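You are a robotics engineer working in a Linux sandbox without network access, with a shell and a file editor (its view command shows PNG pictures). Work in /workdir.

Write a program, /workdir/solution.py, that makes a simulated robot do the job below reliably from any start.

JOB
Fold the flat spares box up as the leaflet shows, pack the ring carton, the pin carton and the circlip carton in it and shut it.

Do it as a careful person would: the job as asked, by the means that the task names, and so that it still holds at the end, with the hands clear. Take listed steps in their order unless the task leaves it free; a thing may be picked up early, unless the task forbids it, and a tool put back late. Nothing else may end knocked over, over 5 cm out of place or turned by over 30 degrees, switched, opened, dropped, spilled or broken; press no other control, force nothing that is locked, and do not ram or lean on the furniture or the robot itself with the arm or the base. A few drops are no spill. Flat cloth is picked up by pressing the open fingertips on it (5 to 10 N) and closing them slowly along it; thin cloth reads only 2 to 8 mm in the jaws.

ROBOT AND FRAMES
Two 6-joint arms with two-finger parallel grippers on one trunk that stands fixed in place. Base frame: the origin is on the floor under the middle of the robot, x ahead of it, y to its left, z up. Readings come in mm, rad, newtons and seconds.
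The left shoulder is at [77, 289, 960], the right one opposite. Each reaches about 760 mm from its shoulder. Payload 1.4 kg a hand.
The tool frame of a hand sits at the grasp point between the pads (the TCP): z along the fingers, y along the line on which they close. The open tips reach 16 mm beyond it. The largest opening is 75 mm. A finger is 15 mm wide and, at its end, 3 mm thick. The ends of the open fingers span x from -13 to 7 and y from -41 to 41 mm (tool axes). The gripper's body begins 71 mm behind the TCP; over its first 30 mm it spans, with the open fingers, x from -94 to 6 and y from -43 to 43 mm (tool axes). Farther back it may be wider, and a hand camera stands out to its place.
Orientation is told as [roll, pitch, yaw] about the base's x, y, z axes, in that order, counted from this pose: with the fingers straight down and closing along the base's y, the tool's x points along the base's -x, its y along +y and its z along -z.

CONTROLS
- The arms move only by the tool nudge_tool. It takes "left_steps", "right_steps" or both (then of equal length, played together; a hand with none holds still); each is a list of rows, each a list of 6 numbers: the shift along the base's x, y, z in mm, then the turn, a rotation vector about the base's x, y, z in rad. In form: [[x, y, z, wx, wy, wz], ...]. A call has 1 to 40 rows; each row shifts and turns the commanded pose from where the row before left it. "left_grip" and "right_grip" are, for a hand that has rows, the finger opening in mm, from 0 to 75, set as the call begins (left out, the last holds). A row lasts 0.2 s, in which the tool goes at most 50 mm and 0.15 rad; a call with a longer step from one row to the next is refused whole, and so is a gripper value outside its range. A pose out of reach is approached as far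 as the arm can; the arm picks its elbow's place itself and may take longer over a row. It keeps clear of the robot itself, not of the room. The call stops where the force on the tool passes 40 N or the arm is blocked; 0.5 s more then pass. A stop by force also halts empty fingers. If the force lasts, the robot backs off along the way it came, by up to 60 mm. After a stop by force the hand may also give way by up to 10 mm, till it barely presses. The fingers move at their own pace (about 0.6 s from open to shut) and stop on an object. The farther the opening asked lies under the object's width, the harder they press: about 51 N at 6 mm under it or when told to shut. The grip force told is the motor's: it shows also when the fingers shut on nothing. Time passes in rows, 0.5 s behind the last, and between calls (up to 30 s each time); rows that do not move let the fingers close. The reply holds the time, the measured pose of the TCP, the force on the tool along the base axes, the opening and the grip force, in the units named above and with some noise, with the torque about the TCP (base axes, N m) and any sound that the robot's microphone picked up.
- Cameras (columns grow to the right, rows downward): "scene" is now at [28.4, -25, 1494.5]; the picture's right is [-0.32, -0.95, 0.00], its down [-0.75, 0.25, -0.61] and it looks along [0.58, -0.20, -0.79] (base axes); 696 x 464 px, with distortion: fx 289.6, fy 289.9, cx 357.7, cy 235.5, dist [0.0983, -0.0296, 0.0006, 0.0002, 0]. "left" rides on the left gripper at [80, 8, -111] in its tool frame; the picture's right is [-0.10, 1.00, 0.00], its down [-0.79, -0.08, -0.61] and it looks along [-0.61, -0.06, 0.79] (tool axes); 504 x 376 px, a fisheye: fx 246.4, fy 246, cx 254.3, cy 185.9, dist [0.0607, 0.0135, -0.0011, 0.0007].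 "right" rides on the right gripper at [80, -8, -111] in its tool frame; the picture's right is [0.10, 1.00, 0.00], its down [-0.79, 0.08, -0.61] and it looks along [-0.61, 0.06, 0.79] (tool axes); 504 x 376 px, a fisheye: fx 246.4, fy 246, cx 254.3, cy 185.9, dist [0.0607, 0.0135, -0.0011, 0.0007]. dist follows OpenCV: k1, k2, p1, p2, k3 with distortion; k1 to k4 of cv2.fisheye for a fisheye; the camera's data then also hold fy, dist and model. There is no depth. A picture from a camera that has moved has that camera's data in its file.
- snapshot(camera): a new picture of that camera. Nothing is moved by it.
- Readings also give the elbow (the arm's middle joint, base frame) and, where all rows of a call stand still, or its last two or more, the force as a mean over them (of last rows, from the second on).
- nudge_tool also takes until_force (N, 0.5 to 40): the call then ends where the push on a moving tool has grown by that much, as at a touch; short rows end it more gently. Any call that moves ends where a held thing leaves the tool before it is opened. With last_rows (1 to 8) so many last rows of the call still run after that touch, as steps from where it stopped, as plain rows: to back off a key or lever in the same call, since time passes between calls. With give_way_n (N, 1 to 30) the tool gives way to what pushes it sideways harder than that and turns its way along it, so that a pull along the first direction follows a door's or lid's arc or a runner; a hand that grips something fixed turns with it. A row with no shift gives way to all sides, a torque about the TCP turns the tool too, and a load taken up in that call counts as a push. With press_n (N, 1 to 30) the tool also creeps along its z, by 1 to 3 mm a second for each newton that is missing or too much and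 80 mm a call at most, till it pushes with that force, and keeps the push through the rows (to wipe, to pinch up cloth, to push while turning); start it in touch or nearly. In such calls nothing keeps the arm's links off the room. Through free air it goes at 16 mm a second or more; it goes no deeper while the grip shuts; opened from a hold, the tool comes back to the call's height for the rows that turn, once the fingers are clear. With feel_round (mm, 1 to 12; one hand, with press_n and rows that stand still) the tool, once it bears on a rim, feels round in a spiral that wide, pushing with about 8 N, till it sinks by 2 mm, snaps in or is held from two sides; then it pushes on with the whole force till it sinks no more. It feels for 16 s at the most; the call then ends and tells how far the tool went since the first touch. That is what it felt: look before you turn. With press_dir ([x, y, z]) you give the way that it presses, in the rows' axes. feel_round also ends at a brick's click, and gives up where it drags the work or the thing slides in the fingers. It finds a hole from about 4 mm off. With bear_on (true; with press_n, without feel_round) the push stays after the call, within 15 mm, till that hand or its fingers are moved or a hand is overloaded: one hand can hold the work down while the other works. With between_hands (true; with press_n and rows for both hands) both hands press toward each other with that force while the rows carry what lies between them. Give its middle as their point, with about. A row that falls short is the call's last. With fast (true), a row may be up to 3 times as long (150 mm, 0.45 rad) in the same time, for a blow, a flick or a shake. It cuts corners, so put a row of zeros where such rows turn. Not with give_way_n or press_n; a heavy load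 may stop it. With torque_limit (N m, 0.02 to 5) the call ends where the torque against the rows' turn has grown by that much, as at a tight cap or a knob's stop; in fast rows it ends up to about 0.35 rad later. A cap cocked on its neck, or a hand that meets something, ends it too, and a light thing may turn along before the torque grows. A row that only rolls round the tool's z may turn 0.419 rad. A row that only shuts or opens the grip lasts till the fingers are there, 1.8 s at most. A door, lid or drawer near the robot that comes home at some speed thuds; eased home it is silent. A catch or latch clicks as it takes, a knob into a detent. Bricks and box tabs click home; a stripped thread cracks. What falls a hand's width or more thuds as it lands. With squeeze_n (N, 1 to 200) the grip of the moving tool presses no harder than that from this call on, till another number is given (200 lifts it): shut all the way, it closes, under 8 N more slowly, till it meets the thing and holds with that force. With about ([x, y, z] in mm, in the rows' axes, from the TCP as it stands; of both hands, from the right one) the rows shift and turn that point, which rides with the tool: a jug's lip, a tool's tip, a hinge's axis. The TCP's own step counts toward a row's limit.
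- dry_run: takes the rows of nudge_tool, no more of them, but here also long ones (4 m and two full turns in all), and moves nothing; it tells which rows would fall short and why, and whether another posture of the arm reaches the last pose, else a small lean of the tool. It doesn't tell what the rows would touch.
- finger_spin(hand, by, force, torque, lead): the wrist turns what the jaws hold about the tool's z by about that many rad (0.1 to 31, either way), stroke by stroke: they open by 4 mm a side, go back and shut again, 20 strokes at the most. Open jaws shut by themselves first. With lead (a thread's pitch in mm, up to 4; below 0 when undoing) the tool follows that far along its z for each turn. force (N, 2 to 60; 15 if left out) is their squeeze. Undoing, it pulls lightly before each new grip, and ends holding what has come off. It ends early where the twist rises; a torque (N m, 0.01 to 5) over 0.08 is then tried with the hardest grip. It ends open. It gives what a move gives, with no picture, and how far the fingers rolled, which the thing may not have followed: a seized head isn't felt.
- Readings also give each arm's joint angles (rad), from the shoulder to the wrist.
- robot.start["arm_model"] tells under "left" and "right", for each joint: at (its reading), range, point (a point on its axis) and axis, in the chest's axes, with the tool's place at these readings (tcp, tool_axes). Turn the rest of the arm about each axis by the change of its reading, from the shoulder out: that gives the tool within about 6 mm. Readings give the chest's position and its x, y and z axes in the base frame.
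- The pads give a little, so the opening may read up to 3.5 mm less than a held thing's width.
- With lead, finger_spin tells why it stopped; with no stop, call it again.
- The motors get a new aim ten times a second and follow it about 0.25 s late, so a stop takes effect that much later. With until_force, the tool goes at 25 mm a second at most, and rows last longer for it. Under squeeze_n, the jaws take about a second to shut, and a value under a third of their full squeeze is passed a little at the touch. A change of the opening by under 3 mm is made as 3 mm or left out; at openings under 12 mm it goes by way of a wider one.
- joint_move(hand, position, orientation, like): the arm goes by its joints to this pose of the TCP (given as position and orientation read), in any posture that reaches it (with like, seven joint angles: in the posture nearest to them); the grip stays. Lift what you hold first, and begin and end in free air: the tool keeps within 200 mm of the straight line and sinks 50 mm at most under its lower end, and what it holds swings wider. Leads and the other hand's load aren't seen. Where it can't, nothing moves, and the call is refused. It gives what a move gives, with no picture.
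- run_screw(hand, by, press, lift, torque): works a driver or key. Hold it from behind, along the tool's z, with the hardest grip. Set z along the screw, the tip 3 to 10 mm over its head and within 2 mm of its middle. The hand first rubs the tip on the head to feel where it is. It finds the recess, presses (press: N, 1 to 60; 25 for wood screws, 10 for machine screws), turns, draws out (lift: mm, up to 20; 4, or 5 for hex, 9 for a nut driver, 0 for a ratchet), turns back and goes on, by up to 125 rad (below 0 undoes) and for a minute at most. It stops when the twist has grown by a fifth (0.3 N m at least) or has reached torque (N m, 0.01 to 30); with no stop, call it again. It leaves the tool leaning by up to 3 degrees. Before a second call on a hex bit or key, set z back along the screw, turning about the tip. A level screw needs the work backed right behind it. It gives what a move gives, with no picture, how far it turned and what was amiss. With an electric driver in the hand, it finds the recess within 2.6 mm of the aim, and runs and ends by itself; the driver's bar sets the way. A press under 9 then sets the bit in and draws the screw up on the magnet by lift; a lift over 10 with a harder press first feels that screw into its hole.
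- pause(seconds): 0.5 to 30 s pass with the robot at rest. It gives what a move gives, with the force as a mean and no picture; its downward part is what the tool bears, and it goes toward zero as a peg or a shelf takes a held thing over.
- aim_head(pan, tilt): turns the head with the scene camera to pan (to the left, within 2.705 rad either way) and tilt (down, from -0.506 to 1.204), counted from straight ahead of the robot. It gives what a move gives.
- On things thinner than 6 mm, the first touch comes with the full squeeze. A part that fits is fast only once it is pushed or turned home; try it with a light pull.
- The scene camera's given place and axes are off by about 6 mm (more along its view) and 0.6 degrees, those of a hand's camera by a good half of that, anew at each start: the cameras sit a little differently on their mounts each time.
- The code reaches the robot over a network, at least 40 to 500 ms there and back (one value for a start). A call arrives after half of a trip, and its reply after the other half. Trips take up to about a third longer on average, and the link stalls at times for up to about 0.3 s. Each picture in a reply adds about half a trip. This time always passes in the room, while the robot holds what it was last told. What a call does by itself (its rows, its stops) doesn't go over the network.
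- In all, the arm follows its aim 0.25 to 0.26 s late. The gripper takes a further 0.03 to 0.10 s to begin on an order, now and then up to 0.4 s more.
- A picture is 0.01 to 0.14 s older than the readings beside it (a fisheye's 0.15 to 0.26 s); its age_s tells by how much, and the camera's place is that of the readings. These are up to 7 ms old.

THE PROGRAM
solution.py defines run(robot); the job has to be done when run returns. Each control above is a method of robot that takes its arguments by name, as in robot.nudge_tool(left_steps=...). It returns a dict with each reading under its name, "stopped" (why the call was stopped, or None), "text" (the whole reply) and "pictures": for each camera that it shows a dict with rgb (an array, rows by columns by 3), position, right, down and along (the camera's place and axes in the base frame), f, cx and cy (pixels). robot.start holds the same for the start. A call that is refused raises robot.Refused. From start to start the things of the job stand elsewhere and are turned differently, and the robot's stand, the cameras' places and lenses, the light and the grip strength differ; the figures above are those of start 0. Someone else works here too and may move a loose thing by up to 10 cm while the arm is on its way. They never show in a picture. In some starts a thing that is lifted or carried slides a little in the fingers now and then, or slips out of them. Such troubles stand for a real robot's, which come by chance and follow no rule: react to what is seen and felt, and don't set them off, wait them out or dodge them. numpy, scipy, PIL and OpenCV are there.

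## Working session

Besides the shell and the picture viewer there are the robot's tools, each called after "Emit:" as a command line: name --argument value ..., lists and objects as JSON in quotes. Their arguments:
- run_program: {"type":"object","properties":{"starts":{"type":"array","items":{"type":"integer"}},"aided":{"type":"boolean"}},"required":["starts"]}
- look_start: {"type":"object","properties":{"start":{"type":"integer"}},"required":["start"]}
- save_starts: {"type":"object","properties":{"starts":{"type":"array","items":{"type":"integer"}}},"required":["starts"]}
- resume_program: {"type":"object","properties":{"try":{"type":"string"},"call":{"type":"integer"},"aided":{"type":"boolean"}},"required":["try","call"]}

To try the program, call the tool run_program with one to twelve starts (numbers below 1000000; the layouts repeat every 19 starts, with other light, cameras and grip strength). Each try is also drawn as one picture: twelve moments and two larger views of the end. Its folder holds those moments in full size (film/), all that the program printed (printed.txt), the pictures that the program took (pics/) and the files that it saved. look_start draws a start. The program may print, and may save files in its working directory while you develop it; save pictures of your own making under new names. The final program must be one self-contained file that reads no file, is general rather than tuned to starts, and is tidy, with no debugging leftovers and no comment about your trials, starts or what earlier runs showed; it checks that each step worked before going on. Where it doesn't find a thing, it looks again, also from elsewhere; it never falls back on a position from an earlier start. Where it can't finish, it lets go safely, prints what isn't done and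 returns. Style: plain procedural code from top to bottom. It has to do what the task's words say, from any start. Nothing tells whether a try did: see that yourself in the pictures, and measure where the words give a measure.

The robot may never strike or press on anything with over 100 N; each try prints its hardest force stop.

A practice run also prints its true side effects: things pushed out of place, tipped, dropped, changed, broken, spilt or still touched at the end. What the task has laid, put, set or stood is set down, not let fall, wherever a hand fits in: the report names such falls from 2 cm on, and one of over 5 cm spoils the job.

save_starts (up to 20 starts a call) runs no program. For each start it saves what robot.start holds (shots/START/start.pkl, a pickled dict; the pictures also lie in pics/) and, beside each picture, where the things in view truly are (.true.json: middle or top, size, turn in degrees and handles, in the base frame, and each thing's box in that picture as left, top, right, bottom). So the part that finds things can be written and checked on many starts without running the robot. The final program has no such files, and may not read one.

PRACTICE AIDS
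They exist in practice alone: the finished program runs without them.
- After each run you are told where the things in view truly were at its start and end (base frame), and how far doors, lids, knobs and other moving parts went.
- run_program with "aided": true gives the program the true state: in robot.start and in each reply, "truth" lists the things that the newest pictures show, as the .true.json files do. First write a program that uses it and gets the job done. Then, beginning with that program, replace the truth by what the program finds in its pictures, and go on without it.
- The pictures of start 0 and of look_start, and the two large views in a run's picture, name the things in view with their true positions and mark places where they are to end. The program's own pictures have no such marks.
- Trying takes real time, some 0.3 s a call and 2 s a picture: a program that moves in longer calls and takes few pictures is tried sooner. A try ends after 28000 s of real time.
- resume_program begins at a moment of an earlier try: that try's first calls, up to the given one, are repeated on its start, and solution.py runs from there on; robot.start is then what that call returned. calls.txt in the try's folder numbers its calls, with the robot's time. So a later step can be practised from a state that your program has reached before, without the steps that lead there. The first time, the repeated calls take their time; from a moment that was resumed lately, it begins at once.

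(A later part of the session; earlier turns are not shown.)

```bash
cd /workdir; cat src/a_base.py src/b_state.py
```

```text
"""Folds a flat mailer box, packs three cartons in it and shuts it.

Lengths are in mm and angles in rad unless a name says otherwise. A pose is a
pair (position, rotation matrix) in the robot's base frame. The box frame has
its origin in the middle of the floor panel, u along the creases of the front
and back walls, v toward the lid and w up.
"""
from types import SimpleNamespace

import cv2
import numpy as np
from scipy.spatial.transform import Rotation

HANDS = ("left", "right")
OTHER = {"left": "right", "right": "left"}
EX, EY, EZ = np.eye(3)
DOWN = np.diag([-1.0, 1.0, -1.0])
DEG = np.pi / 180


class Failed(Exception):
    """A step of the job could not be done."""


# ---------------------------------------------------------------- geometry

def unit(v):
    v = np.asarray(v, float)
    return v / np.maximum(np.linalg.norm(v, axis=-1, keepdims=True), 1e-12)


def turn(rotvec):
    return Rotation.from_rotvec(rotvec).as_matrix()


def turn_between(start, end):
    return Rotation.from_matrix(end @ np.swapaxes(start, -1, -2)).as_rotvec()


def spin(axis, angle):
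    """Rotation matrices about base axis 0, 1 or 2."""
    angle = np.asarray(angle, float)
    i, j = (axis + 1) % 3, (axis + 2) % 3
    m = np.zeros(angle.shape + (3, 3))
    m[..., axis, axis] = 1
    m[..., i, i] = m[..., j, j] = np.cos(angle)
    m[..., j, i] = np.sin(angle)
    m[..., i, j] = -np.sin(angle)
    return m


def place(pose, points):
    return np.asarray(points, float) @ pose[1].T + pose[0]


def local(pose, points):
    return (np.asarray(points, float) - pose[0]) @ pose[1]


def wrap(angle):
    return (angle + np.pi) % (2 * np.pi) - np.pi


def project(lens, pose, points):
    """Pixels of base-frame points for a camera at pose."""
    q = local(pose, points)
    d = lens["dist"]
    if lens["model"] == "fisheye":
        r = np.hypot(q[..., 0], q[..., 1])
        angle = np.minimum(np.arctan2(r, q[..., 2]), 1.9)
        t = angle ** 2
        scale = angle * (1 + t * (d[0] + t * (d[1] + t * (d[2] + t * d[3])))) / np.maximum(r, 1e-9)
        x, y = q[..., 0] * scale, q[..., 1] * scale
    else:
        depth = np.maximum(q[..., 2], 1.0)
        a, b = q[..., 0] / depth, q[..., 1] / depth
        t = np.minimum(a * a + b * b, 3.0)
        k = 1 + t * (d[0] + t * (d[1] + t * d[4]))
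        x = a * k + 2 * d[2] * a * b + d[3] * (t + 2 * a * a)
        y = b * k + 2 * d[3] * a * b + d[2] * (t + 2 * b * b)
    return np.stack([lens["f"] * x + lens["cx"], lens["fy"] * y + lens["cy"]], -1)


def told_pose(picture):
    u, _, vt = np.linalg.svd(np.array([picture[k] for k in ("right", "down", "along")], float).T)
    return np.array(picture["position"], float), u @ vt


# ---------------------------------------------------------------- the arms

ARM_BASE = {"left": np.array([60.0, 300.0, 960.0]), "right": np.array([60.0, -300.0, 960.0])}
SHOULDER, UPPER_ARM, WRIST_DROP = 20.0, 264.0, 74.0
FOREARM = np.array([245.0, 0.0, 60.0])
WRIST_IN_TOOL = np.array([-44.0, 0.0, -166.3])
JOINT_LOW = np.array([-2.5, -1.536, 0.035, -1.536, -1.536, -2.059])
JOINT_HIGH = np.array([2.5, 2.059, 3.054, 1.536, 1.536, 2.059])
LINK_MASS = np.array([1.3, 0.95, 0.45, 0.4, 0.75])


def chain(hand, q):
    """Tool position and rotation, and a point on and the axis of each joint."""
    q = np.asarray(q, float)
    yaw = spin(2, q[..., 0])
    fore = q[..., 1] + q[..., 2] - np.pi / 2
    pitch = yaw @ spin(1, fore + q[..., 3] - np.pi / 2)
    side = pitch @ spin(0, q[..., 4])
    rot = side @ spin(2, q[..., 5]) @ DOWN
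    shoulder = ARM_BASE[hand] + yaw[..., 0] * SHOULDER
    elbow = shoulder + (yaw @ spin(1, q[..., 1]))[..., 2] * UPPER_ARM
    knuckle = elbow + yaw @ spin(1, fore) @ FOREARM
    wrist = knuckle - pitch[..., 2] * WRIST_DROP
    points = np.stack([ARM_BASE[hand] + 0 * wrist, shoulder, elbow, knuckle, wrist, wrist], -2)
    axes = np.stack([yaw[..., 2], yaw[..., 1], yaw[..., 1], yaw[..., 1], pitch[..., 0], side[..., 2]], -2)
    return wrist - rot @ WRIST_IN_TOOL, rot, points, axes


def solve_joints(hand, position, rot):
    """Joint angles for tool poses, and how far (rad) they stay inside their ranges."""
    wrist = position + rot @ WRIST_IN_TOOL - ARM_BASE[hand]
    q0 = np.arctan2(wrist[..., 1], wrist[..., 0])
    m = spin(2, -q0) @ rot @ DOWN
    q4 = -np.arcsin(np.clip(m[..., 1, 2], -1, 1))
    pitch = np.arctan2(m[..., 0, 2], m[..., 2, 2])
    q5 = np.arctan2(m[..., 1, 0], m[..., 1, 1])
    r = np.hypot(wrist[..., 0], wrist[..., 1]) - SHOULDER + WRIST_DROP * np.sin(pitch)
    z = wrist[..., 2] + WRIST_DROP * np.cos(pitch)
    fore = np.linalg.norm(FOREARM)
    cos_bend = (r * r + z * z - UPPER_ARM ** 2 - fore ** 2) / (2 * UPPER_ARM * fore)
    bend = np.arccos(np.clip(cos_bend, -1, 1))
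    q1 = np.arctan2(r, z) - np.arctan2(fore * np.sin(bend), UPPER_ARM + fore * np.cos(bend))
    q2 = bend + np.arctan2(FOREARM[2], FOREARM[0])
    q = np.stack([q0, q1, q2, pitch - q1 - q2 + np.pi, q4, q5], -1)
    room = np.minimum(q - JOINT_LOW, JOINT_HIGH - q).min(-1)
    return q, np.minimum(room, bend - 0.2 - np.maximum(cos_bend - 1, 0) * 3)


def gravity_load(hand, q):
    """Rough torque (N m) of the arm's weight about each joint."""
    tool, _, points, axes = chain(hand, q)
    ends = np.concatenate([points[..., 1:5, :], (0.75 * points[..., 5, :] + 0.25 * tool)[..., None, :],
                           (0.45 * points[..., 5, :] + 0.55 * tool)[..., None, :]], -2)
    middles = (ends[..., :-1, :] + ends[..., 1:, :]) / 2
    lever = middles[..., None, :, :] - points[..., :, None, :]
    carried = np.arange(1, 6)[None, :] >= np.arange(6)[:, None]
    moment = (lever * (carried * LINK_MASS)[..., None]).sum(-2)
    return -9.81e-3 * (moment[..., 1] * axes[..., 0] - moment[..., 0] * axes[..., 1])


def twist_matrix(points, axes, at):
    """Shift and turn of the point at for a unit turn about each axis."""
    return np.vstack([np.cross(axes, at - points).T, axes.T])


# The hand, in tool axes. A finger is a claw: rows give z, its x from and to, and its thickness.
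FINGER = np.array([[16, -5, 6, 2.5], [8, -11, 6.7, 3.5], [0, -18, 7.3, 6], [-10, -27, 8, 8.5], [-22, -37, 9, 12],
                   [-40, -55, 10.5, 19], [-50, -75, 11.5, 24], [-62, -94, 12, 25]])
TIP = np.array([0.5, 0.0, 16.0])


def finger_points(opening, side):
    z = np.array([16, 12, 8, 4, 0, -5, -10, -16, -22, -28, -34, -40, -45, -50, -56, -62.0])
    back, front, thick = (np.interp(-z, -FINGER[:, 0], FINGER[:, k]) for k in (1, 2, 3))
    return np.array([[x, side * (opening / 2 + y), z[i]] for i in range(len(z))
                     for x in np.linspace(back[i], front[i], 2 + int((front[i] - back[i]) / 25))
                     for y in (0, thick[i])])


def grid_points(xs, ys, zs):
    return np.stack(np.meshgrid(xs, ys, zs), -1).reshape(-1, 3).astype(float)


PALM = grid_points(np.linspace(-94, 15, 5), np.linspace(-48, 48, 5), [-63, -92])
BARREL = np.array([[-44 + 32 * np.cos(a), 32 * np.sin(a), z]
                   for a in np.arange(8) * np.pi / 4 for z in (-120, -160, -195)])
CAMERA_BODY = np.vstack([grid_points([68, 108], [-25, 25], [-102, -142]), grid_points([15, 40], [-6, 6], [-120])])


def hand_parts(opening):
    return [finger_points(opening, 1), finger_points(opening, -1), PALM, BARREL, CAMERA_BODY]


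# ---------------------------------------------------------------- the box

HALF_CARD = 1.5
WALL_U, WALL_V, WALL_H = 96.5, 71.5, 48.1


def mirrored(half):
    return half + [(-u, v) for u, v in half[::-1]]


def box_panels():
    """Name, parent, a point of its crease, the way it extends from there, and its flat outline."""
    panels = [("floor", None, (0, 0), (0, 0), mirrored([(96.5, -71.5), (96.5, 71.5)]))]
    for s, tag in ((-1, "-"), (1, "+")):
        side = [(96.5, -68.3), (144.6, -68.3), (144.6, 68.3), (96.5, 68.3)]
        front = [(99.8, -68.3), (99.8, -126.8), (132, -126.8), (142.7, -107), (142.7, -68.3)]
        back = [(99.8, 68.3), (142.4, 68.3), (142.4, 105), (132.2, 124), (99.8, 124)]
        panels += [("side" + tag, "floor", (s * 96.5, 0), (s, 0), [(s * u, v) for u, v in side]),
                   ("front ear" + tag, "side" + tag, (0, -68.3), (0, -1), [(s * u, v) for u, v in front]),
                   ("back ear" + tag, "side" + tag, (0, 68.3), (0, 1), [(s * u, v) for u, v in back])]
    panels += [("front", "floor", (0, -71.5), (0, -1), mirrored([(97.8, -119.6), (97.8, -71.5)])),
               ("rim", "front", (0, -119.6), (0, -1), mirrored([(94, -126.6), (94, -119.6)])),
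               ("inner", "rim", (0, -126.6), (0, -1), mirrored([(91, -170.6), (94, -126.6)])),
               ("back", "floor", (0, 71.5), (0, 1), mirrored([(96, 71.5), (96, 119.6)])),
               ("lid", "back", (0, 119.6), (0, 1), mirrored([(92, 119.6), (92, 252.6)])),
               ("flap", "lid", (0, 252.6), (0, 1), mirrored([(86, 252.6), (75.5, 292)]))]
    wing = [(92, 127), (104, 130.5), (112, 138.3), (122, 152.3), (131.4, 171), (131.4, 231), (92, 245)]
    for s, tag in ((-1, "-"), (1, "+")):
        panels.append(("wing" + tag, "lid", (s * 92, 0), (s, 0), [(s * u, v) for u, v in wing]))
    names = [p[0] for p in panels]
    made = []
    for name, parent, point, way, outline in panels:
        corners = np.array(outline, float)
        ahead = np.roll(corners, -1, 0) - corners
        normals = unit(ahead[:, ::-1] * [1, -1])
        normals *= np.sign(((corners - corners.mean(0)) * normals).sum(1))[:, None]
        index = len(made)
        made.append(SimpleNamespace(
            name=name, parent=names.index(parent) if parent else -1, point=np.array([*point, 0.0]),
            way=np.array([*way, 0.0]), axis=np.cross([*way, 0.0], EZ), corners=corners, normals=normals,
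            limits=(corners * normals).sum(1),
            line=(made[names.index(parent)].line + [index]) if parent else []))
    return made


PANELS = box_panels()
INDEX = {p.name: i for i, p in enumerate(PANELS)}
TAG = {-1: "-", 1: "+"}
MOVED_BY = np.array([[k in p.line for k in range(1, len(PANELS))] for p in PANELS])


def panel_poses(box, folds):
    """Pose of every panel's flat coordinates; folds has the crease angle of each panel but the floor."""
    poses = [box]
    for panel, angle in zip(PANELS[1:], folds):
        rot = turn(panel.axis * angle)
        parent = poses[panel.parent]
        poses.append((place(parent, panel.point - rot @ panel.point), parent[1] @ rot))
    return poses


def outside(panel, flat_points):
    """How far points of a panel's plane lie outside its outline (below 0: inside)."""
    return (flat_points[..., :2] @ panel.normals.T - panel.limits).max(-1)


def panel_distance(panel, pose, points):
    q = local(pose, points)
    return np.hypot(np.maximum(outside(panel, q), 0), q[..., 2]) - HALF_CARD


def ray_depths(poses, eye, points, grow=0.0):
    """For each panel, where the rays from eye meet it, as a share of the way to points."""
    depths = np.full((len(PANELS), len(points)), np.inf)
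    for k, (panel, pose) in enumerate(zip(PANELS, poses)):
        start = local(pose, eye)
        way = (points - eye) @ pose[1]
        share = -start[2] / np.where(np.abs(way[:, 2]) < 1e-9, 1e-9, way[:, 2])
        hit = (share > 0) & (outside(panel, start + way * share[:, None]) < grow)
        depths[k, hit] = share[hit]
    return depths


def outline_samples(step=5.0):
    """Points on the panels' edges: panel, place, outward normal, and whether the edge is a crease."""
    rows = []
    for k, panel in enumerate(PANELS):
        for a, b, normal in zip(panel.corners, np.roll(panel.corners, -1, 0), panel.normals):
            length = np.linalg.norm(b - a)
            beyond = (a + b) / 2 + 0.5 * normal
            own = k > 0 and outside(PANELS[panel.parent], beyond) < 0
            if any(c.parent == k and outside(c, beyond) < 0 for c in PANELS) or length < 9:
                continue
            for s in np.linspace(3, length - 3, max(2, int(length / step))):
                p = a + (b - a) * s / length
                if panel.name == "inner" and normal[1] < -0.9:
                    if min(abs(abs(p[0]) - 35.5), abs(abs(p[0]) - 68.5)) < 3:
                        continue
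                    p = p - [0, 3.1 * (35.5 < abs(p[0]) < 68.5)]
                rows.append([k, *p, 0, *normal, 0, own])
    rows = np.array(rows)
    return SimpleNamespace(panel=rows[:, 0].astype(int), at=rows[:, 1:4], normal=rows[:, 4:7], crease=rows[:, 7] > 0)


EDGES = outline_samples()

# ---------------------------------------------------------------- what is known
# One Kalman filter holds the box's pose, its crease angles, the head camera's error and, for each
# arm, the errors that lie between its motors' readings and its true hand and camera.

BOX, FOLDS, HEAD = slice(0, 6), slice(6, 20), slice(20, 26)
JOINT_TERMS = 7
ARM_SPREAD = np.concatenate([
    [.015, .015, .015, .04, .04, .04], [.002, .002, .002, .003, .003, .003], [.008] * 6, [.008] * 6,
    [0, .001, .002, .01, .02, .02], [.002, .001, .001, .002, .002, .003], [0, 0, 0, .003, .003, .003],
    [3, 3, 3, .006, .006, .006], [2.5, 2.5, 2.5, .005, .005, .005]]) + 1e-6
ARM = {hand: slice(26 + i * len(ARM_SPREAD), 26 + (i + 1) * len(ARM_SPREAD)) for i, hand in enumerate(HANDS)}
HOME_JOINTS = np.array([0.0, 0.5, 1.6, 0.8, 0.0, 0.0])
TABLE_GUESS = 740.0
JOINT_LAG = np.array([.007, .006, .016, .016, .014, .013])
LAG_PER_LOAD = np.array([0, .0019, 0, .003, 0, 0])
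JOINT_STIFFNESS = np.array([80.0, 80.0, 80.0, 10.0, 10.0, 10.0])  # N m per rad between aim and reading
JOINT_FLEX = np.array([.0006, .0006, .0012, .008, .009, .009])     # rad per N m between reading and link


def told_tool(reply, hand):
    rot = Rotation.from_euler("xyz", reply[hand + "_orientation"]).as_matrix() @ DOWN
    return np.array(reply[hand + "_position"], float), rot


def new_job(robot):
    start = robot.start
    spread = np.concatenate([[1, 1, 15, 1e-4, 1e-4, 1e-2], [1e-3] * 14, [4, 4, 6, .008, .008, .008],
                             ARM_SPREAD, ARM_SPREAD])
    job = SimpleNamespace(robot=robot, x=np.zeros(len(spread)), cov=np.diag(spread ** 2), arms={}, reply=start,
                          cartons={}, packed=[], leaflet=None, table=None, locked=False,
                          random=np.random.default_rng(0), variety=0.0)
    job.x[2] = TABLE_GUESS + HALF_CARD
    for hand in HANDS:
        tool = told_tool(start, hand)
        camera = told_pose(start["pictures"][hand])
        q = solve_joints(hand, *tool)[0]
        job.arms[hand] = SimpleNamespace(
            q=q, aim=q.copy(), way=np.zeros(6), opening=start[hand + "_grip_width"], lost=0.001,
            mount=(local(tool, camera[0]), tool[1].T @ camera[1]), lag_scale=np.ones(6), holds=None,
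            hold_aim=None, gripping=False)
    return job


def box_pose(x):
    return x[:3].copy(), spin(2, x[5]) @ spin(1, x[4]) @ spin(0, x[3])


def fold(job, name):
    return job.x[FOLDS][INDEX[name] - 1]


def expect(job, name, angle, spread):
    """Tells the filter that a crease has been moved."""
    i = FOLDS.start + INDEX[name] - 1
    job.x[i] = angle
    job.cov[i, :] = job.cov[:, i] = 0
    job.cov[i, i] = spread ** 2


def loosen(job, shift=0.0, folds=0.0):
    """Tells the filter that the box may have slid and its creases may have crept."""
    i = np.array([0, 1, 5])
    job.cov[i, i] += (shift * np.array([1, 1, 1 / 120])) ** 2
    i = np.arange(FOLDS.start, FOLDS.stop)
    job.cov[i, i] += (folds * (job.x[FOLDS] > 3 * DEG)) ** 2


def joint_terms(hand, q, way):
    """What each joint's error is made of: a constant, a wandering rest, runout, sag and play."""
    load = gravity_load(hand, q)
    one = np.ones_like(load)
    return np.stack([one, one, np.sin(q - HOME_JOINTS), np.cos(q - HOME_JOINTS) - 1,
                     load - [0, 7, 5, 0.4, 0, 0], way * one, np.tanh(load / 0.05)], -2)


def arm_errors(job, hand):
    values = job.x[ARM[hand]].reshape(-1, 6)
    return values[:JOINT_TERMS], values[JOINT_TERMS], values[JOINT_TERMS + 1]


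def true_chain(job, hand, q, way):
    joints, foot, _ = arm_errors(job, hand)
    position, rot, points, axes = chain(hand, q + (joint_terms(hand, q, way) * joints).sum(-2))
    lean = (ARM_BASE[hand] + foot[:3], turn(foot[3:]))
    return (place(lean, position - ARM_BASE[hand]), lean[1] @ rot,
            place(lean, points - ARM_BASE[hand]), axes @ lean[1].T)


def joint_lag(job, hand, q):
    """How far each joint stays behind its aim through friction."""
    return (JOINT_LAG + LAG_PER_LOAD * np.abs(gravity_load(hand, q))) * job.arms[hand].lag_scale


def joint_strain(job, hand):
    """The torque (N m) with which each joint pushes, beyond what friction explains."""
    arm = job.arms[hand]
    lag = 1.2 * joint_lag(job, hand, arm.q)
    return JOINT_STIFFNESS * (arm.aim - arm.q - np.clip(arm.aim - arm.q, -lag, lag))


def tool_pose(job, hand):
    arm = job.arms[hand]
    return true_chain(job, hand, arm.q - JOINT_FLEX * joint_strain(job, hand), arm.way)[:2]


def tip_place(job, hand, tip=TIP):
    return place(tool_pose(job, hand), tip)


def motor_joints(job, hand, position, rot):
    """The joint readings at which the true hand has these poses, and their room to the joints' ends."""
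    joints, foot, _ = arm_errors(job, hand)
    lean = (ARM_BASE[hand] + foot[:3], turn(foot[3:]))
    true, room = solve_joints(hand, local(lean, position) + ARM_BASE[hand], lean[1].T @ rot)
    q = true - joints[0]
    q = true - (joint_terms(hand, q, 0.0) * joints).sum(-2)
    slack = np.minimum(np.minimum(q - JOINT_LOW, JOINT_HIGH - q).min(-1), q[..., 2] - 0.44)
    return q, np.where(room < -0.1, room, slack)


def camera_mount(job, hand):
    mount, error = job.arms[hand].mount, arm_errors(job, hand)[2]
    return mount[0] + error[:3], turn(error[3:]) @ mount[1]


def camera_state(job, name, picture):
    """The camera's true pose, and how a change of the filter's state shifts and turns it."""
    told = told_pose(picture)
    slope = np.zeros((6, len(job.x)))
    if name == "scene":
        error = job.x[HEAD]
        slope[:, HEAD] = np.kron(np.eye(2), told[1])
        return (place(told, error[:3]), told[1] @ turn(error[3:])), slope
    arm = job.arms[name]
    rot = told[1] @ arm.mount[1].T
    q = solve_joints(name, told[0] - rot @ arm.mount[0], rot)[0]
    position, rot, points, axes = true_chain(job, name, q, arm.way)
    mount = camera_mount(job, name)
    eye = place((position, rot), mount[0])
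    twist = twist_matrix(points, axes, eye)
    foot = np.hstack([np.eye(6)[:, :3], twist_matrix(ARM_BASE[name], np.eye(3), eye)])
    slope[:, ARM[name]] = np.hstack([twist * term for term in joint_terms(name, q, arm.way)]
                                    + [foot, np.kron(np.eye(2), rot)])
    return (eye, rot @ mount[1]), slope


def absorb(job, slope, prior, change, posterior):
    """Takes into the filter what a fit found out about the quantities slope @ state."""
    gain = np.linalg.solve(prior, slope @ job.cov).T
    job.x = job.x + gain @ change
    job.cov = job.cov - gain @ (prior - posterior) @ gain.T
    job.cov = (job.cov + job.cov.T) / 2


def take_reply(job, reply):
    job.reply = reply
    for hand in HANDS:
        arm = job.arms[hand]
        q = solve_joints(hand, *told_tool(reply, hand))[0]
        keep = np.exp(-np.linalg.norm(q - arm.q) ** 1.5 / 0.8)
        i = np.arange(6, 12) + ARM[hand].start
        job.x[i] *= keep
        job.cov[i, :] *= keep
        job.cov[:, i] *= keep
        job.cov[i, i] += (1 - keep ** 2) * ARM_SPREAD[6:12] ** 2
        arm.q, arm.opening = q, reply[hand + "_grip_width"]


def arm_shapes(job, hand):
    """Point clouds whose hulls cover the hand and the arm's links."""
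    arm = job.arms[hand]
    position, rot, points, axes = true_chain(job, hand, arm.q, arm.way)
    ball = unit(grid_points([-1, 0, 1], [-1, 0, 1], [-1, 0, 1]))
    links = [np.concatenate([a + (b - a) * s + ball * radius for s in np.linspace(0, 1, 4)])
             for a, b, radius in ((points[0] - [0, 0, 60], points[1], 60), (points[1], points[2], 58),
                                  (points[2], points[3], 62), (points[3], points[4], 62),
                                  (points[4], points[4] + 80 * axes[4], 38))]
    return [place((position, rot), part) for part in hand_parts(arm.opening)] + links
```

```bash
cd /workdir; cat src/c_vision.py src/cb_things.py
```

```text
# ---------------------------------------------------------------- seeing the box

SHELF = grid_points(np.linspace(20, 165, 4), np.linspace(-420, 420, 9), [860, 900])


def take_picture(job, name):
    return job.robot.snapshot(camera=name)["pictures"][name]


def colour_maps(picture):
    """Warmth (log of red over blue) and log brightness."""
    rgb = cv2.GaussianBlur(picture["rgb"].astype(np.float32), (0, 0), 0.7) + 6
    return np.log(rgb[..., 0] / rgb[..., 2]), np.log(rgb.mean(2))


def sample(image, pixels, beyond=np.nan):
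    pixels = np.asarray(pixels, np.float32)
    flat = pixels.reshape(-1, pixels.shape[-2], 2) if pixels.ndim > 2 else pixels[None]
    if flat.size == 0:
        return np.zeros(pixels.shape[:-1], np.float32)
    values = cv2.remap(image, flat, None, cv2.INTER_LINEAR, borderMode=cv2.BORDER_CONSTANT, borderValue=beyond)
    return values.reshape(pixels.shape[:-1] + image.shape[2:])


def robot_mask(job, name, picture, camera):
    """1 where the robot may hide the scene, or the lens gives no picture."""
    mask = np.zeros(picture["rgb"].shape[:2], np.uint8)
    shapes = [SHELF] if name == "scene" else []
    for hand in HANDS:
        parts = arm_shapes(job, hand)
        shapes += parts[:3] if hand == name else parts
    for points in shapes:
        points = points[unit(local(camera, points))[:, 2] > (0.3 if name == "scene" else 0.05)]
        if len(points) > 2:
            cv2.fillConvexPoly(mask, cv2.convexHull(project(picture, camera, points).round().astype(np.int32)), 1)
    if name != "scene":
        rows, columns = np.indices(mask.shape)
        mask[np.hypot(columns - picture["cx"], rows - picture["cy"]) > 1.13 * picture["f"]] = 1
    size = 5 if name == "scene" else 9
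    return cv2.dilate(mask, np.ones((size, size), np.uint8)).astype(np.float32)


def new_view(job, name, picture):
    camera, slope = camera_state(job, name, picture)
    warmth, light = colour_maps(picture)
    return SimpleNamespace(name=name, picture=picture, camera=camera, slope=slope, warmth=warmth, light=light,
                           mask=robot_mask(job, name, picture, camera), card=None)


def shifted_camera(camera, change):
    return camera[0] + change[:3], turn(change[3:]) @ camera[1]


def visible_edges(view, camera, poses, chosen=None):
    """Where the panels' edges lie in the picture, and whether card or background lies beyond them."""
    pick = np.arange(len(EDGES.panel)) if chosen is None else np.flatnonzero(chosen[EDGES.panel])
    panel, crease = EDGES.panel[pick], EDGES.crease[pick]
    rots = np.array([p[1] for p in poses])[panel]
    points = np.array([p[0] for p in poses])[panel] + np.einsum("nij,nj->ni", rots, EDGES.at[pick])
    outward = np.einsum("nij,nj->ni", rots, EDGES.normal[pick])
    along = np.cross(rots[..., 2], outward)
    ray = unit(points - camera[0])
    facing = -(ray * rots[..., 2]).sum(1)
    across = unit(np.cross(along, ray))
    across *= np.sign((across * outward).sum(1))[:, None]
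    points = points + HALF_CARD * np.where(crease[:, None], across, rots[..., 2] * np.sign(facing)[:, None])
    pixels = project(view.picture, camera, points)
    gradient = np.stack([project(view.picture, camera, points + e) - pixels for e in np.eye(3)], -1)
    normal = unit(np.einsum("nij,nj->ni", gradient, along)[:, ::-1] * [1, -1])
    scale = np.einsum("ni,nij,nj->n", normal, gradient, across)
    normal *= np.sign(scale)[:, None]
    scale = np.maximum(np.abs(scale), 0.05)
    rows = np.arange(len(pick))
    depths = ray_depths(poses, camera[0], points - across * 1.0, 1.0)
    depths[panel, rows] = np.inf
    distance = np.linalg.norm(points - camera[0], axis=1)
    seen = depths.min(0) > 1 - 5 / distance
    depths = ray_depths(poses, camera[0], points + across * (1.5 + 2.5 / scale)[:, None])
    depths[panel, rows] = np.inf
    backed = np.isfinite(depths.min(0))
    seen &= ~(backed & (crease | (depths.min(0) < 1 + 7 / distance)))
    seen &= (sample(view.mask, pixels, 1.0) < 0.5) & (local(camera, points)[:, 2] > 20)
    seen &= np.abs(facing) * scale * 35 > 3
    return SimpleNamespace(panel=panel[seen], points=points[seen], pixels=pixels[seen], normal=normal[seen],
                           scale=scale[seen], backed=backed[seen],
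                           gradient=np.einsum("ni,nij->nj", normal, gradient)[seen])


def card_warmth(view, edges):
    inside = sample(view.warmth, edges.pixels - 5 * edges.normal)
    inside = inside[np.isfinite(inside)]
    return float(np.clip(np.percentile(inside, 75), 0.22, 0.75)) if len(inside) > 10 else 0.45


def edge_strength(view, edges, reach):
    """How much each place along the edges' normals looks like the edge of card."""
    offsets = np.arange(-reach - 2.5, reach + 2.6, 0.5)
    pixels = edges.pixels[:, None] + edges.normal[:, None] * offsets[:, None]
    warmth, light = sample(view.warmth, pixels), sample(view.light, pixels)
    free = sample(view.mask, pixels, 1.0) < 0.5
    cooler = warmth[:, 3:-7] - warmth[:, 7:-3]
    darker = light[:, 3:-7] - light[:, 7:-3]
    on_card = warmth[:, :-10] > view.card - 0.2
    off_card = warmth[:, 10:] < view.card - 0.17
    silhouette = (np.maximum(cooler, 0) + 0.6 * np.abs(darker)) * np.where(off_card, 1.0, 0.3)
    inner = np.maximum(darker, -0.7 * darker) * np.where(off_card, 0.3, 1.0)
    strength = np.where(edges.backed[:, None], inner, silhouette) * (on_card & free[:, :-10] & free[:, 10:])
    return offsets[5:-5], np.nan_to_num(strength)


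def strongest(offsets, strength, spread, least):
    """For each profile the offset of the best peak near its middle, and whether there is one."""
    padded = np.pad(strength, ((0, 0), (2, 2)))
    peaks = (strength >= padded[:, 1:-3]) & (strength >= padded[:, 3:-1]) & (strength > least)
    score = peaks * np.minimum(strength, 0.35) * np.exp(-0.5 * (offsets / spread[:, None]) ** 2)
    best = score.argmax(1)
    rows = np.arange(len(best))
    near = np.stack([padded[rows, best + k] for k in range(5)], 1)
    near = np.maximum(near - 0.5 * near[:, 2:3], 1e-9)
    return offsets[best] + 0.5 * (near @ np.arange(-2, 3)) / near.sum(1), score[rows, best] > 0.1 * least


def edge_slopes(edges, camera, poses):
    """Pixels by which each edge moves outward for a unit change of box pose, creases and camera pose."""
    g = edges.gradient
    origin, rot = poses[0]
    yaw = unit(rot[:, 0] * [1, 1, 0])
    axes = np.array([yaw, np.cross(EZ, yaw), EZ])
    pivots = np.array([place(pose, p.point) for pose, p in zip(poses[1:], PANELS[1:])])
    creases = np.array([pose[1] @ p.axis for pose, p in zip(poses[1:], PANELS[1:])])
    folds = np.einsum("nkj,nj->nk", np.cross(creases, edges.points[:, None] - pivots), g) * MOVED_BY[edges.panel]
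    return np.hstack([g, np.cross(edges.points - origin, g) @ axes.T, folds,
                      -g, -np.cross(edges.points - camera[0], g)])


def fit_box(job, view):
    """Fits the box's edges to one picture. Returns the fit; absorb_fit takes it into the filter."""
    slope = np.vstack([np.eye(len(job.x))[:20], view.slope])
    jitter = [0.3] * 3 + [0.0005 if view.name == "scene" else 0.0012] * 3
    prior = slope @ job.cov @ slope.T + np.diag(np.r_[[1e-12] * 20, np.square(jitter)])
    weight = np.linalg.inv(prior)
    change, posterior, share, count = np.zeros(26), prior, 0.0, 0
    for shrink in (1.0, 0.7, 0.5, 0.3, 0.18, 0.1, 0.05, 0.0, 0.0):
        state = job.x[:20] + change[:20]
        camera = shifted_camera(view.camera, change[20:])
        poses = panel_poses(box_pose(state), state[FOLDS])
        edges = visible_edges(view, camera, poses)
        if len(edges.panel) < 8:
            break
        view.card = card_warmth(view, edges)
        slopes = edge_slopes(edges, camera, poses)
        noise = np.hypot(0.45, 0.5 * edges.scale)
        doubt = np.sqrt(np.maximum(np.einsum("ni,ij,nj->n", slopes, shrink ** 2 * prior + posterior * (shrink < 1),
                                             slopes), 0))
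        spread = np.minimum(np.hypot(doubt, 1.5 * noise), 22)
        found, ok = strongest(*edge_strength(view, edges, np.ceil(2.2 * spread.max())), spread, 0.05)
        step = np.zeros(26)
        for width in (1.5, 1.0, 0.6, 0.4):
            miss = found - slopes @ step
            tolerance = np.hypot(width * np.minimum(doubt, 22), 1.3 * noise)
            trust = ok * np.where(edges.backed, 0.5, 1.0) / (1 + (miss / tolerance) ** 2) ** 2
            trust = trust / (2.0 * np.hypot(noise, 0.25 * shrink * doubt)) ** 2
            posterior = np.linalg.inv(weight + slopes.T @ (slopes * trust[:, None]))
            step = posterior @ (slopes.T @ (trust * found) - weight @ change)
        change = change + step
        good = ok & (np.abs(found - slopes @ step) < 2.5 * noise)
        count, share = int(good.sum()), good[~edges.backed].sum() / max((~edges.backed).sum(), 1)
    return SimpleNamespace(slope=slope, prior=prior, change=change, posterior=posterior, share=share, count=count)


def absorb_fit(job, fit):
    absorb(job, fit.slope, fit.prior, fit.change, fit.posterior)


def finger_outline(opening):
    """Points on the fingers' outline as their own camera sees it, with the edges' directions and outsides."""
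    rows = []
    for side in (1, -1):
        for z in np.arange(13.0, -10, -2):
            back, front = (np.interp(-z, -FINGER[:, 0], FINGER[:, k]) for k in (1, 2))
            thick = 3 + 0.05 * (16 - z) + 0.003 * (16 - z) ** 2
            rows.append([back, side * opening / 2, z, 0.8, 0, 1, 0, -side, 0])
            rows.append([front, side * (opening / 2 + thick), z, -0.08, -side * 0.15, 1, 0, side, 0])
        for y in (1.0, 1.4, 1.8):
            rows.append([6, side * (opening / 2 + y), 16, 0, 1, 0, 0, 0, 1])
    rows = np.array(rows)
    return rows[:, :3], rows[:, 3:6], rows[:, 6:]


def fit_fingers(job, hand, picture):
    """Finds how the hand's camera sits on its mount from where it sees the open fingers."""
    points, along, away = finger_outline(job.arms[hand].opening)
    light = np.exp(colour_maps(picture)[1])
    slope = np.eye(len(job.x))[ARM[hand]][-6:]
    prior = slope @ job.cov @ slope.T
    weight = np.linalg.inv(prior)
    change = np.zeros(6)
    for spread in (7.0, 5.0, 3.0, 2.0, 1.5, 1.5):
        camera = shifted_camera(camera_mount(job, hand), change)
        pixels = project(picture, camera, points)
        gradient = np.stack([project(picture, camera, points + e) - pixels for e in np.eye(3)], -1)
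        normal = unit(np.einsum("nij,nj->ni", gradient, along)[:, ::-1] * [1, -1])
        normal *= np.sign(np.einsum("ni,nij,nj->n", normal, gradient, away))[:, None]
        g = np.einsum("ni,nij->nj", normal, gradient)
        offsets = np.arange(-2.5 * spread - 1, 2.5 * spread + 1.1, 0.5)
        profile = sample(light, pixels[:, None] + normal[:, None] * offsets[:, None])
        rise = (profile[:, 4:] - profile[:, :-4]) / 150 * (profile[:, :-4] < 120)
        found, ok = strongest(offsets[2:-2], np.nan_to_num(rise), np.full(len(points), spread), 0.1)
        slopes = np.hstack([-g, -np.cross(points - camera[0], g)])
        step = np.zeros(6)
        for tolerance in (spread, spread / 2):
            trust = ok / (1 + ((found - slopes @ step) / tolerance) ** 2) ** 2 / 0.8 ** 2
            posterior = np.linalg.inv(weight + slopes.T @ (slopes * trust[:, None]))
            step = posterior @ (slopes.T @ (trust * found) - weight @ change)
        change = change + step
    share = (ok & (np.abs(found) < 1.2)).mean()
    if share > 0.7:
        absorb(job, slope, prior, change, posterior)
    return share > 0.7


# ---------------------------------------------------------------- finding things on the table

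CARTON_SIZE = {"ring": np.array([56.0, 56.0, 18.0]), "pin": np.array([54.0, 22.0, 20.0]),
               "circlip": np.array([40.0, 30.0, 18.0])}
CARTON_COLOUR = {"ring": (2, 0, 0.55), "pin": (0, 1, 0.62), "circlip": (1, 0, 0.42)}  # channel, over channel, by
LEAFLET_HALF, LEAFLET_HEIGHT, LEAFLET_LEAN = 210.0, 265.0, 28 * DEG
CUBE = grid_points([-0.5, 0.5], [-0.5, 0.5], [-0.5, 0.5])


def table_height(job):
    return job.x[2] - HALF_CARD


def table_map(view, middle, reach, step, height):
    """A picture laid on the level plane at height, as logarithms of its colours. Rows run along x."""
    offsets = step * np.arange(-int(reach / step), int(reach / step) + 1)
    x, y = np.meshgrid(middle[0] + offsets, middle[1] + offsets, indexing="ij")
    points = np.stack([x, y, np.full(x.shape, height)], -1)
    pixels = project(view.picture, view.camera, points)
    seen = (sample(view.mask, pixels, 1.0) < 0.5) & (unit(local(view.camera, points))[..., 2] > 0.3)
    colours = np.log(sample(cv2.GaussianBlur(view.picture["rgb"].astype(np.float32), (0, 0), 0.7), pixels, 0.0) + 6)
    near = seen & (np.hypot(x - middle[0], y - middle[1]) < 330) & (np.ptp(colours, axis=-1) < 0.33)
    colours = colours - (np.median(colours[near], 0) if near.any() else 0)
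    return SimpleNamespace(points=points, step=step, seen=seen, colours=colours, eye=view.camera[0], height=height)


def soft(values, width):
    return np.clip(values / width, -1, 1)


def card_likeness(chart):
    warmth, light = chart.colours[..., 0] - chart.colours[..., 2], chart.colours.mean(-1)
    return np.minimum(soft(warmth - 0.25, 0.1), soft(light + 0.75, 0.1))


def shadow_of(chart, points):
    """Where the chart shows points that lie above or below its plane."""
    return (chart.eye + (points - chart.eye) * (chart.eye[2] - chart.height) / (chart.eye[2] - points[..., 2:]))[..., :2]


def match_shape(chart, likeness, shapes, near, reach, yaws, ring):
    """Searches a chart for a thing within reach of the point near. Returns how well it matches, and x, y and yaw.

    shapes are its convex parts as points round its middle; a ring that wide round them should look unlike it.
    """
    half = int((max(np.abs(shadow_of(chart, near + part @ spin(2, yaw).T) - near[:2]).max()
                    for part in shapes for yaw in yaws) + ring) / chart.step) + 2
    image = cv2.copyMakeBorder((likeness * chart.seen).astype(np.float32), *[half] * 4, cv2.BORDER_CONSTANT, value=0)
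    allowed = (np.linalg.norm(chart.points[..., :2] - near[:2], axis=-1) <= reach).astype(np.uint8)
    disc = cv2.getStructuringElement(cv2.MORPH_ELLIPSE, (2 * round(ring / chart.step) + 1,) * 2)
    best = (-1.0, 0.0, 0.0, 0.0)
    for yaw in yaws:
        shape = np.zeros((2 * half + 1,) * 2, np.uint8)
        for part in shapes:
            corners = (shadow_of(chart, near + part @ spin(2, yaw).T) - near[:2]) / chart.step + half
            cv2.fillConvexPoly(shape, cv2.convexHull((corners[:, ::-1] * 16).round().astype(np.int32)), 1, shift=4)
        around = cv2.dilate(shape, disc) - shape
        pattern = (shape / shape.sum() - around / around.sum()).astype(np.float32) / 2
        _, score, _, (j, i) = cv2.minMaxLoc(cv2.matchTemplate(image, pattern, cv2.TM_CCORR), allowed)
        best = max(best, (score, *chart.points[i, j, :2], yaw))
    return best


def find_box(job, view, near, reach, yaws):
    """Searches a view for the box as it is thought to be folded."""
    chart = table_map(view, near, reach + 330, 5.0, job.x[2])
    poses = panel_poses((np.zeros(3), np.eye(3)), job.x[FOLDS])
    shapes = [place(pose, np.pad(panel.corners, ((0, 0), (0, 1)))) for panel, pose in zip(PANELS, poses)]
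    return match_shape(chart, card_likeness(chart), shapes, np.array([*near[:2], job.x[2]]), reach, yaws, 25)


def find_leaflet(job, view):
    """Notes the pose of the leaflet's foot, whose x points away from the box, if the view shows it."""
    chart = table_map(view, job.x, 620, 5.0, table_height(job))
    white = soft(chart.colours.min(-1) - 0.22, 0.08)
    foot = [grid_points([0, 45], [-LEAFLET_HALF, LEAFLET_HALF], [0])]
    white = cv2.morphologyEx(white, cv2.MORPH_CLOSE, np.ones((3, 3), np.uint8))
    score, x, y, yaw = match_shape(chart, white, foot, chart.points[124, 124], 450, np.arange(-90, 91, 2) * DEG, 30)
    if score > 0.35:
        job.leaflet = np.array([x, y, table_height(job)]), spin(2, yaw)


def find_table(job, view):
    """Notes where the table's top is seen, or is covered by the blank."""
    chart = table_map(view, job.x, 620, 5.0, table_height(job))
    plain = chart.seen & (np.ptp(chart.colours, axis=-1) < 0.13) & (np.abs(chart.colours.mean(-1)) < 0.45)
    beyond = np.min([outside(panel, local(box_pose(job.x), chart.points)) for panel in PANELS], 0)
    depth = cv2.distanceTransform((beyond < 1).astype(np.uint8), cv2.DIST_L2, 3) * chart.step
    top = cv2.morphologyEx((plain | (depth > 30)).astype(np.uint8), cv2.MORPH_CLOSE, np.ones((13, 13), np.uint8))
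    job.table = chart.points[0, 0, :2], chart.step, top.astype(np.float32)


def on_table(job, points):
    origin, step, top = job.table
    return sample(top, (points[..., 1::-1] - origin[::-1]) / step, 0.0) > 0.5


def carton_likeness(chart, name):
    channel, other, margin = CARTON_COLOUR[name]
    colours = chart.colours
    return np.minimum(soft(colours[..., channel] - colours[..., other] - margin, 0.15),
                      soft(colours[..., channel] - colours[..., 3 - channel - other] - 0.08, 0.08))


def find_carton(job, view, name, near, reach):
    """Searches a view for a carton within reach of a point. Notes its pose, and tells whether it was seen."""
    size = CARTON_SIZE[name]
    top = table_height(job) + size[2]
    chart = table_map(view, near, reach + 60, 2.0, top - 4)
    coloured = cv2.blur(((carton_likeness(chart, name) > 0) & chart.seen).astype(np.float32), (21, 21)) * 42 ** 2
    coloured *= np.linalg.norm(chart.points[..., :2] - near[:2], axis=-1) < reach
    coloured *= (local(job.leaflet, chart.points)[..., 0] < 150) & (leaflet_gaps(job, chart.points) > 0)
    if coloured.max() < 160:
        return False
    middle = chart.points.reshape(-1, 3)[coloured.argmax()]
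    chart = table_map(view, middle, 110, 1.0, top)
    label = soft(chart.colours.min(-1) - 0.2, 0.08)
    likeness = np.maximum(carton_likeness(chart, name), label)
    score, x, y, yaw = match_shape(chart, likeness, [CUBE * size - [0, 0, size[2] / 2]], chart.points[110, 110], 32,
                                   np.arange(0, 180, 3) * DEG, 6)
    if score > 0.3:
        job.cartons[name] = np.array([x, y, top - size[2] / 2]), spin(2, yaw)
    return score > 0.3


def block_gaps(pose, half, points):
    return np.linalg.norm(np.maximum(np.abs(local(pose, points)) - half, 0), axis=-1)


def leaflet_gaps(job, points):
    """Distances from the leaning leaflet, and from the wall that may stand behind it."""
    x, y, z = np.moveaxis(local(job.leaflet, points), -1, 0)
    beyond = np.maximum([z * np.sin(LEAFLET_LEAN) - x * np.cos(LEAFLET_LEAN), np.abs(y) - LEAFLET_HALF, z - LEAFLET_HEIGHT], 0)
    return np.minimum(np.linalg.norm(beyond, axis=0), 225 - x)


def thing_gaps(job, points):
    """Distances from the leaflet and the cartons."""
    gaps = leaflet_gaps(job, points) - 4
    for name, pose in job.cartons.items():
        gaps = np.minimum(gaps, block_gaps(pose, CARTON_SIZE[name] / 2, points))
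    return gaps
```

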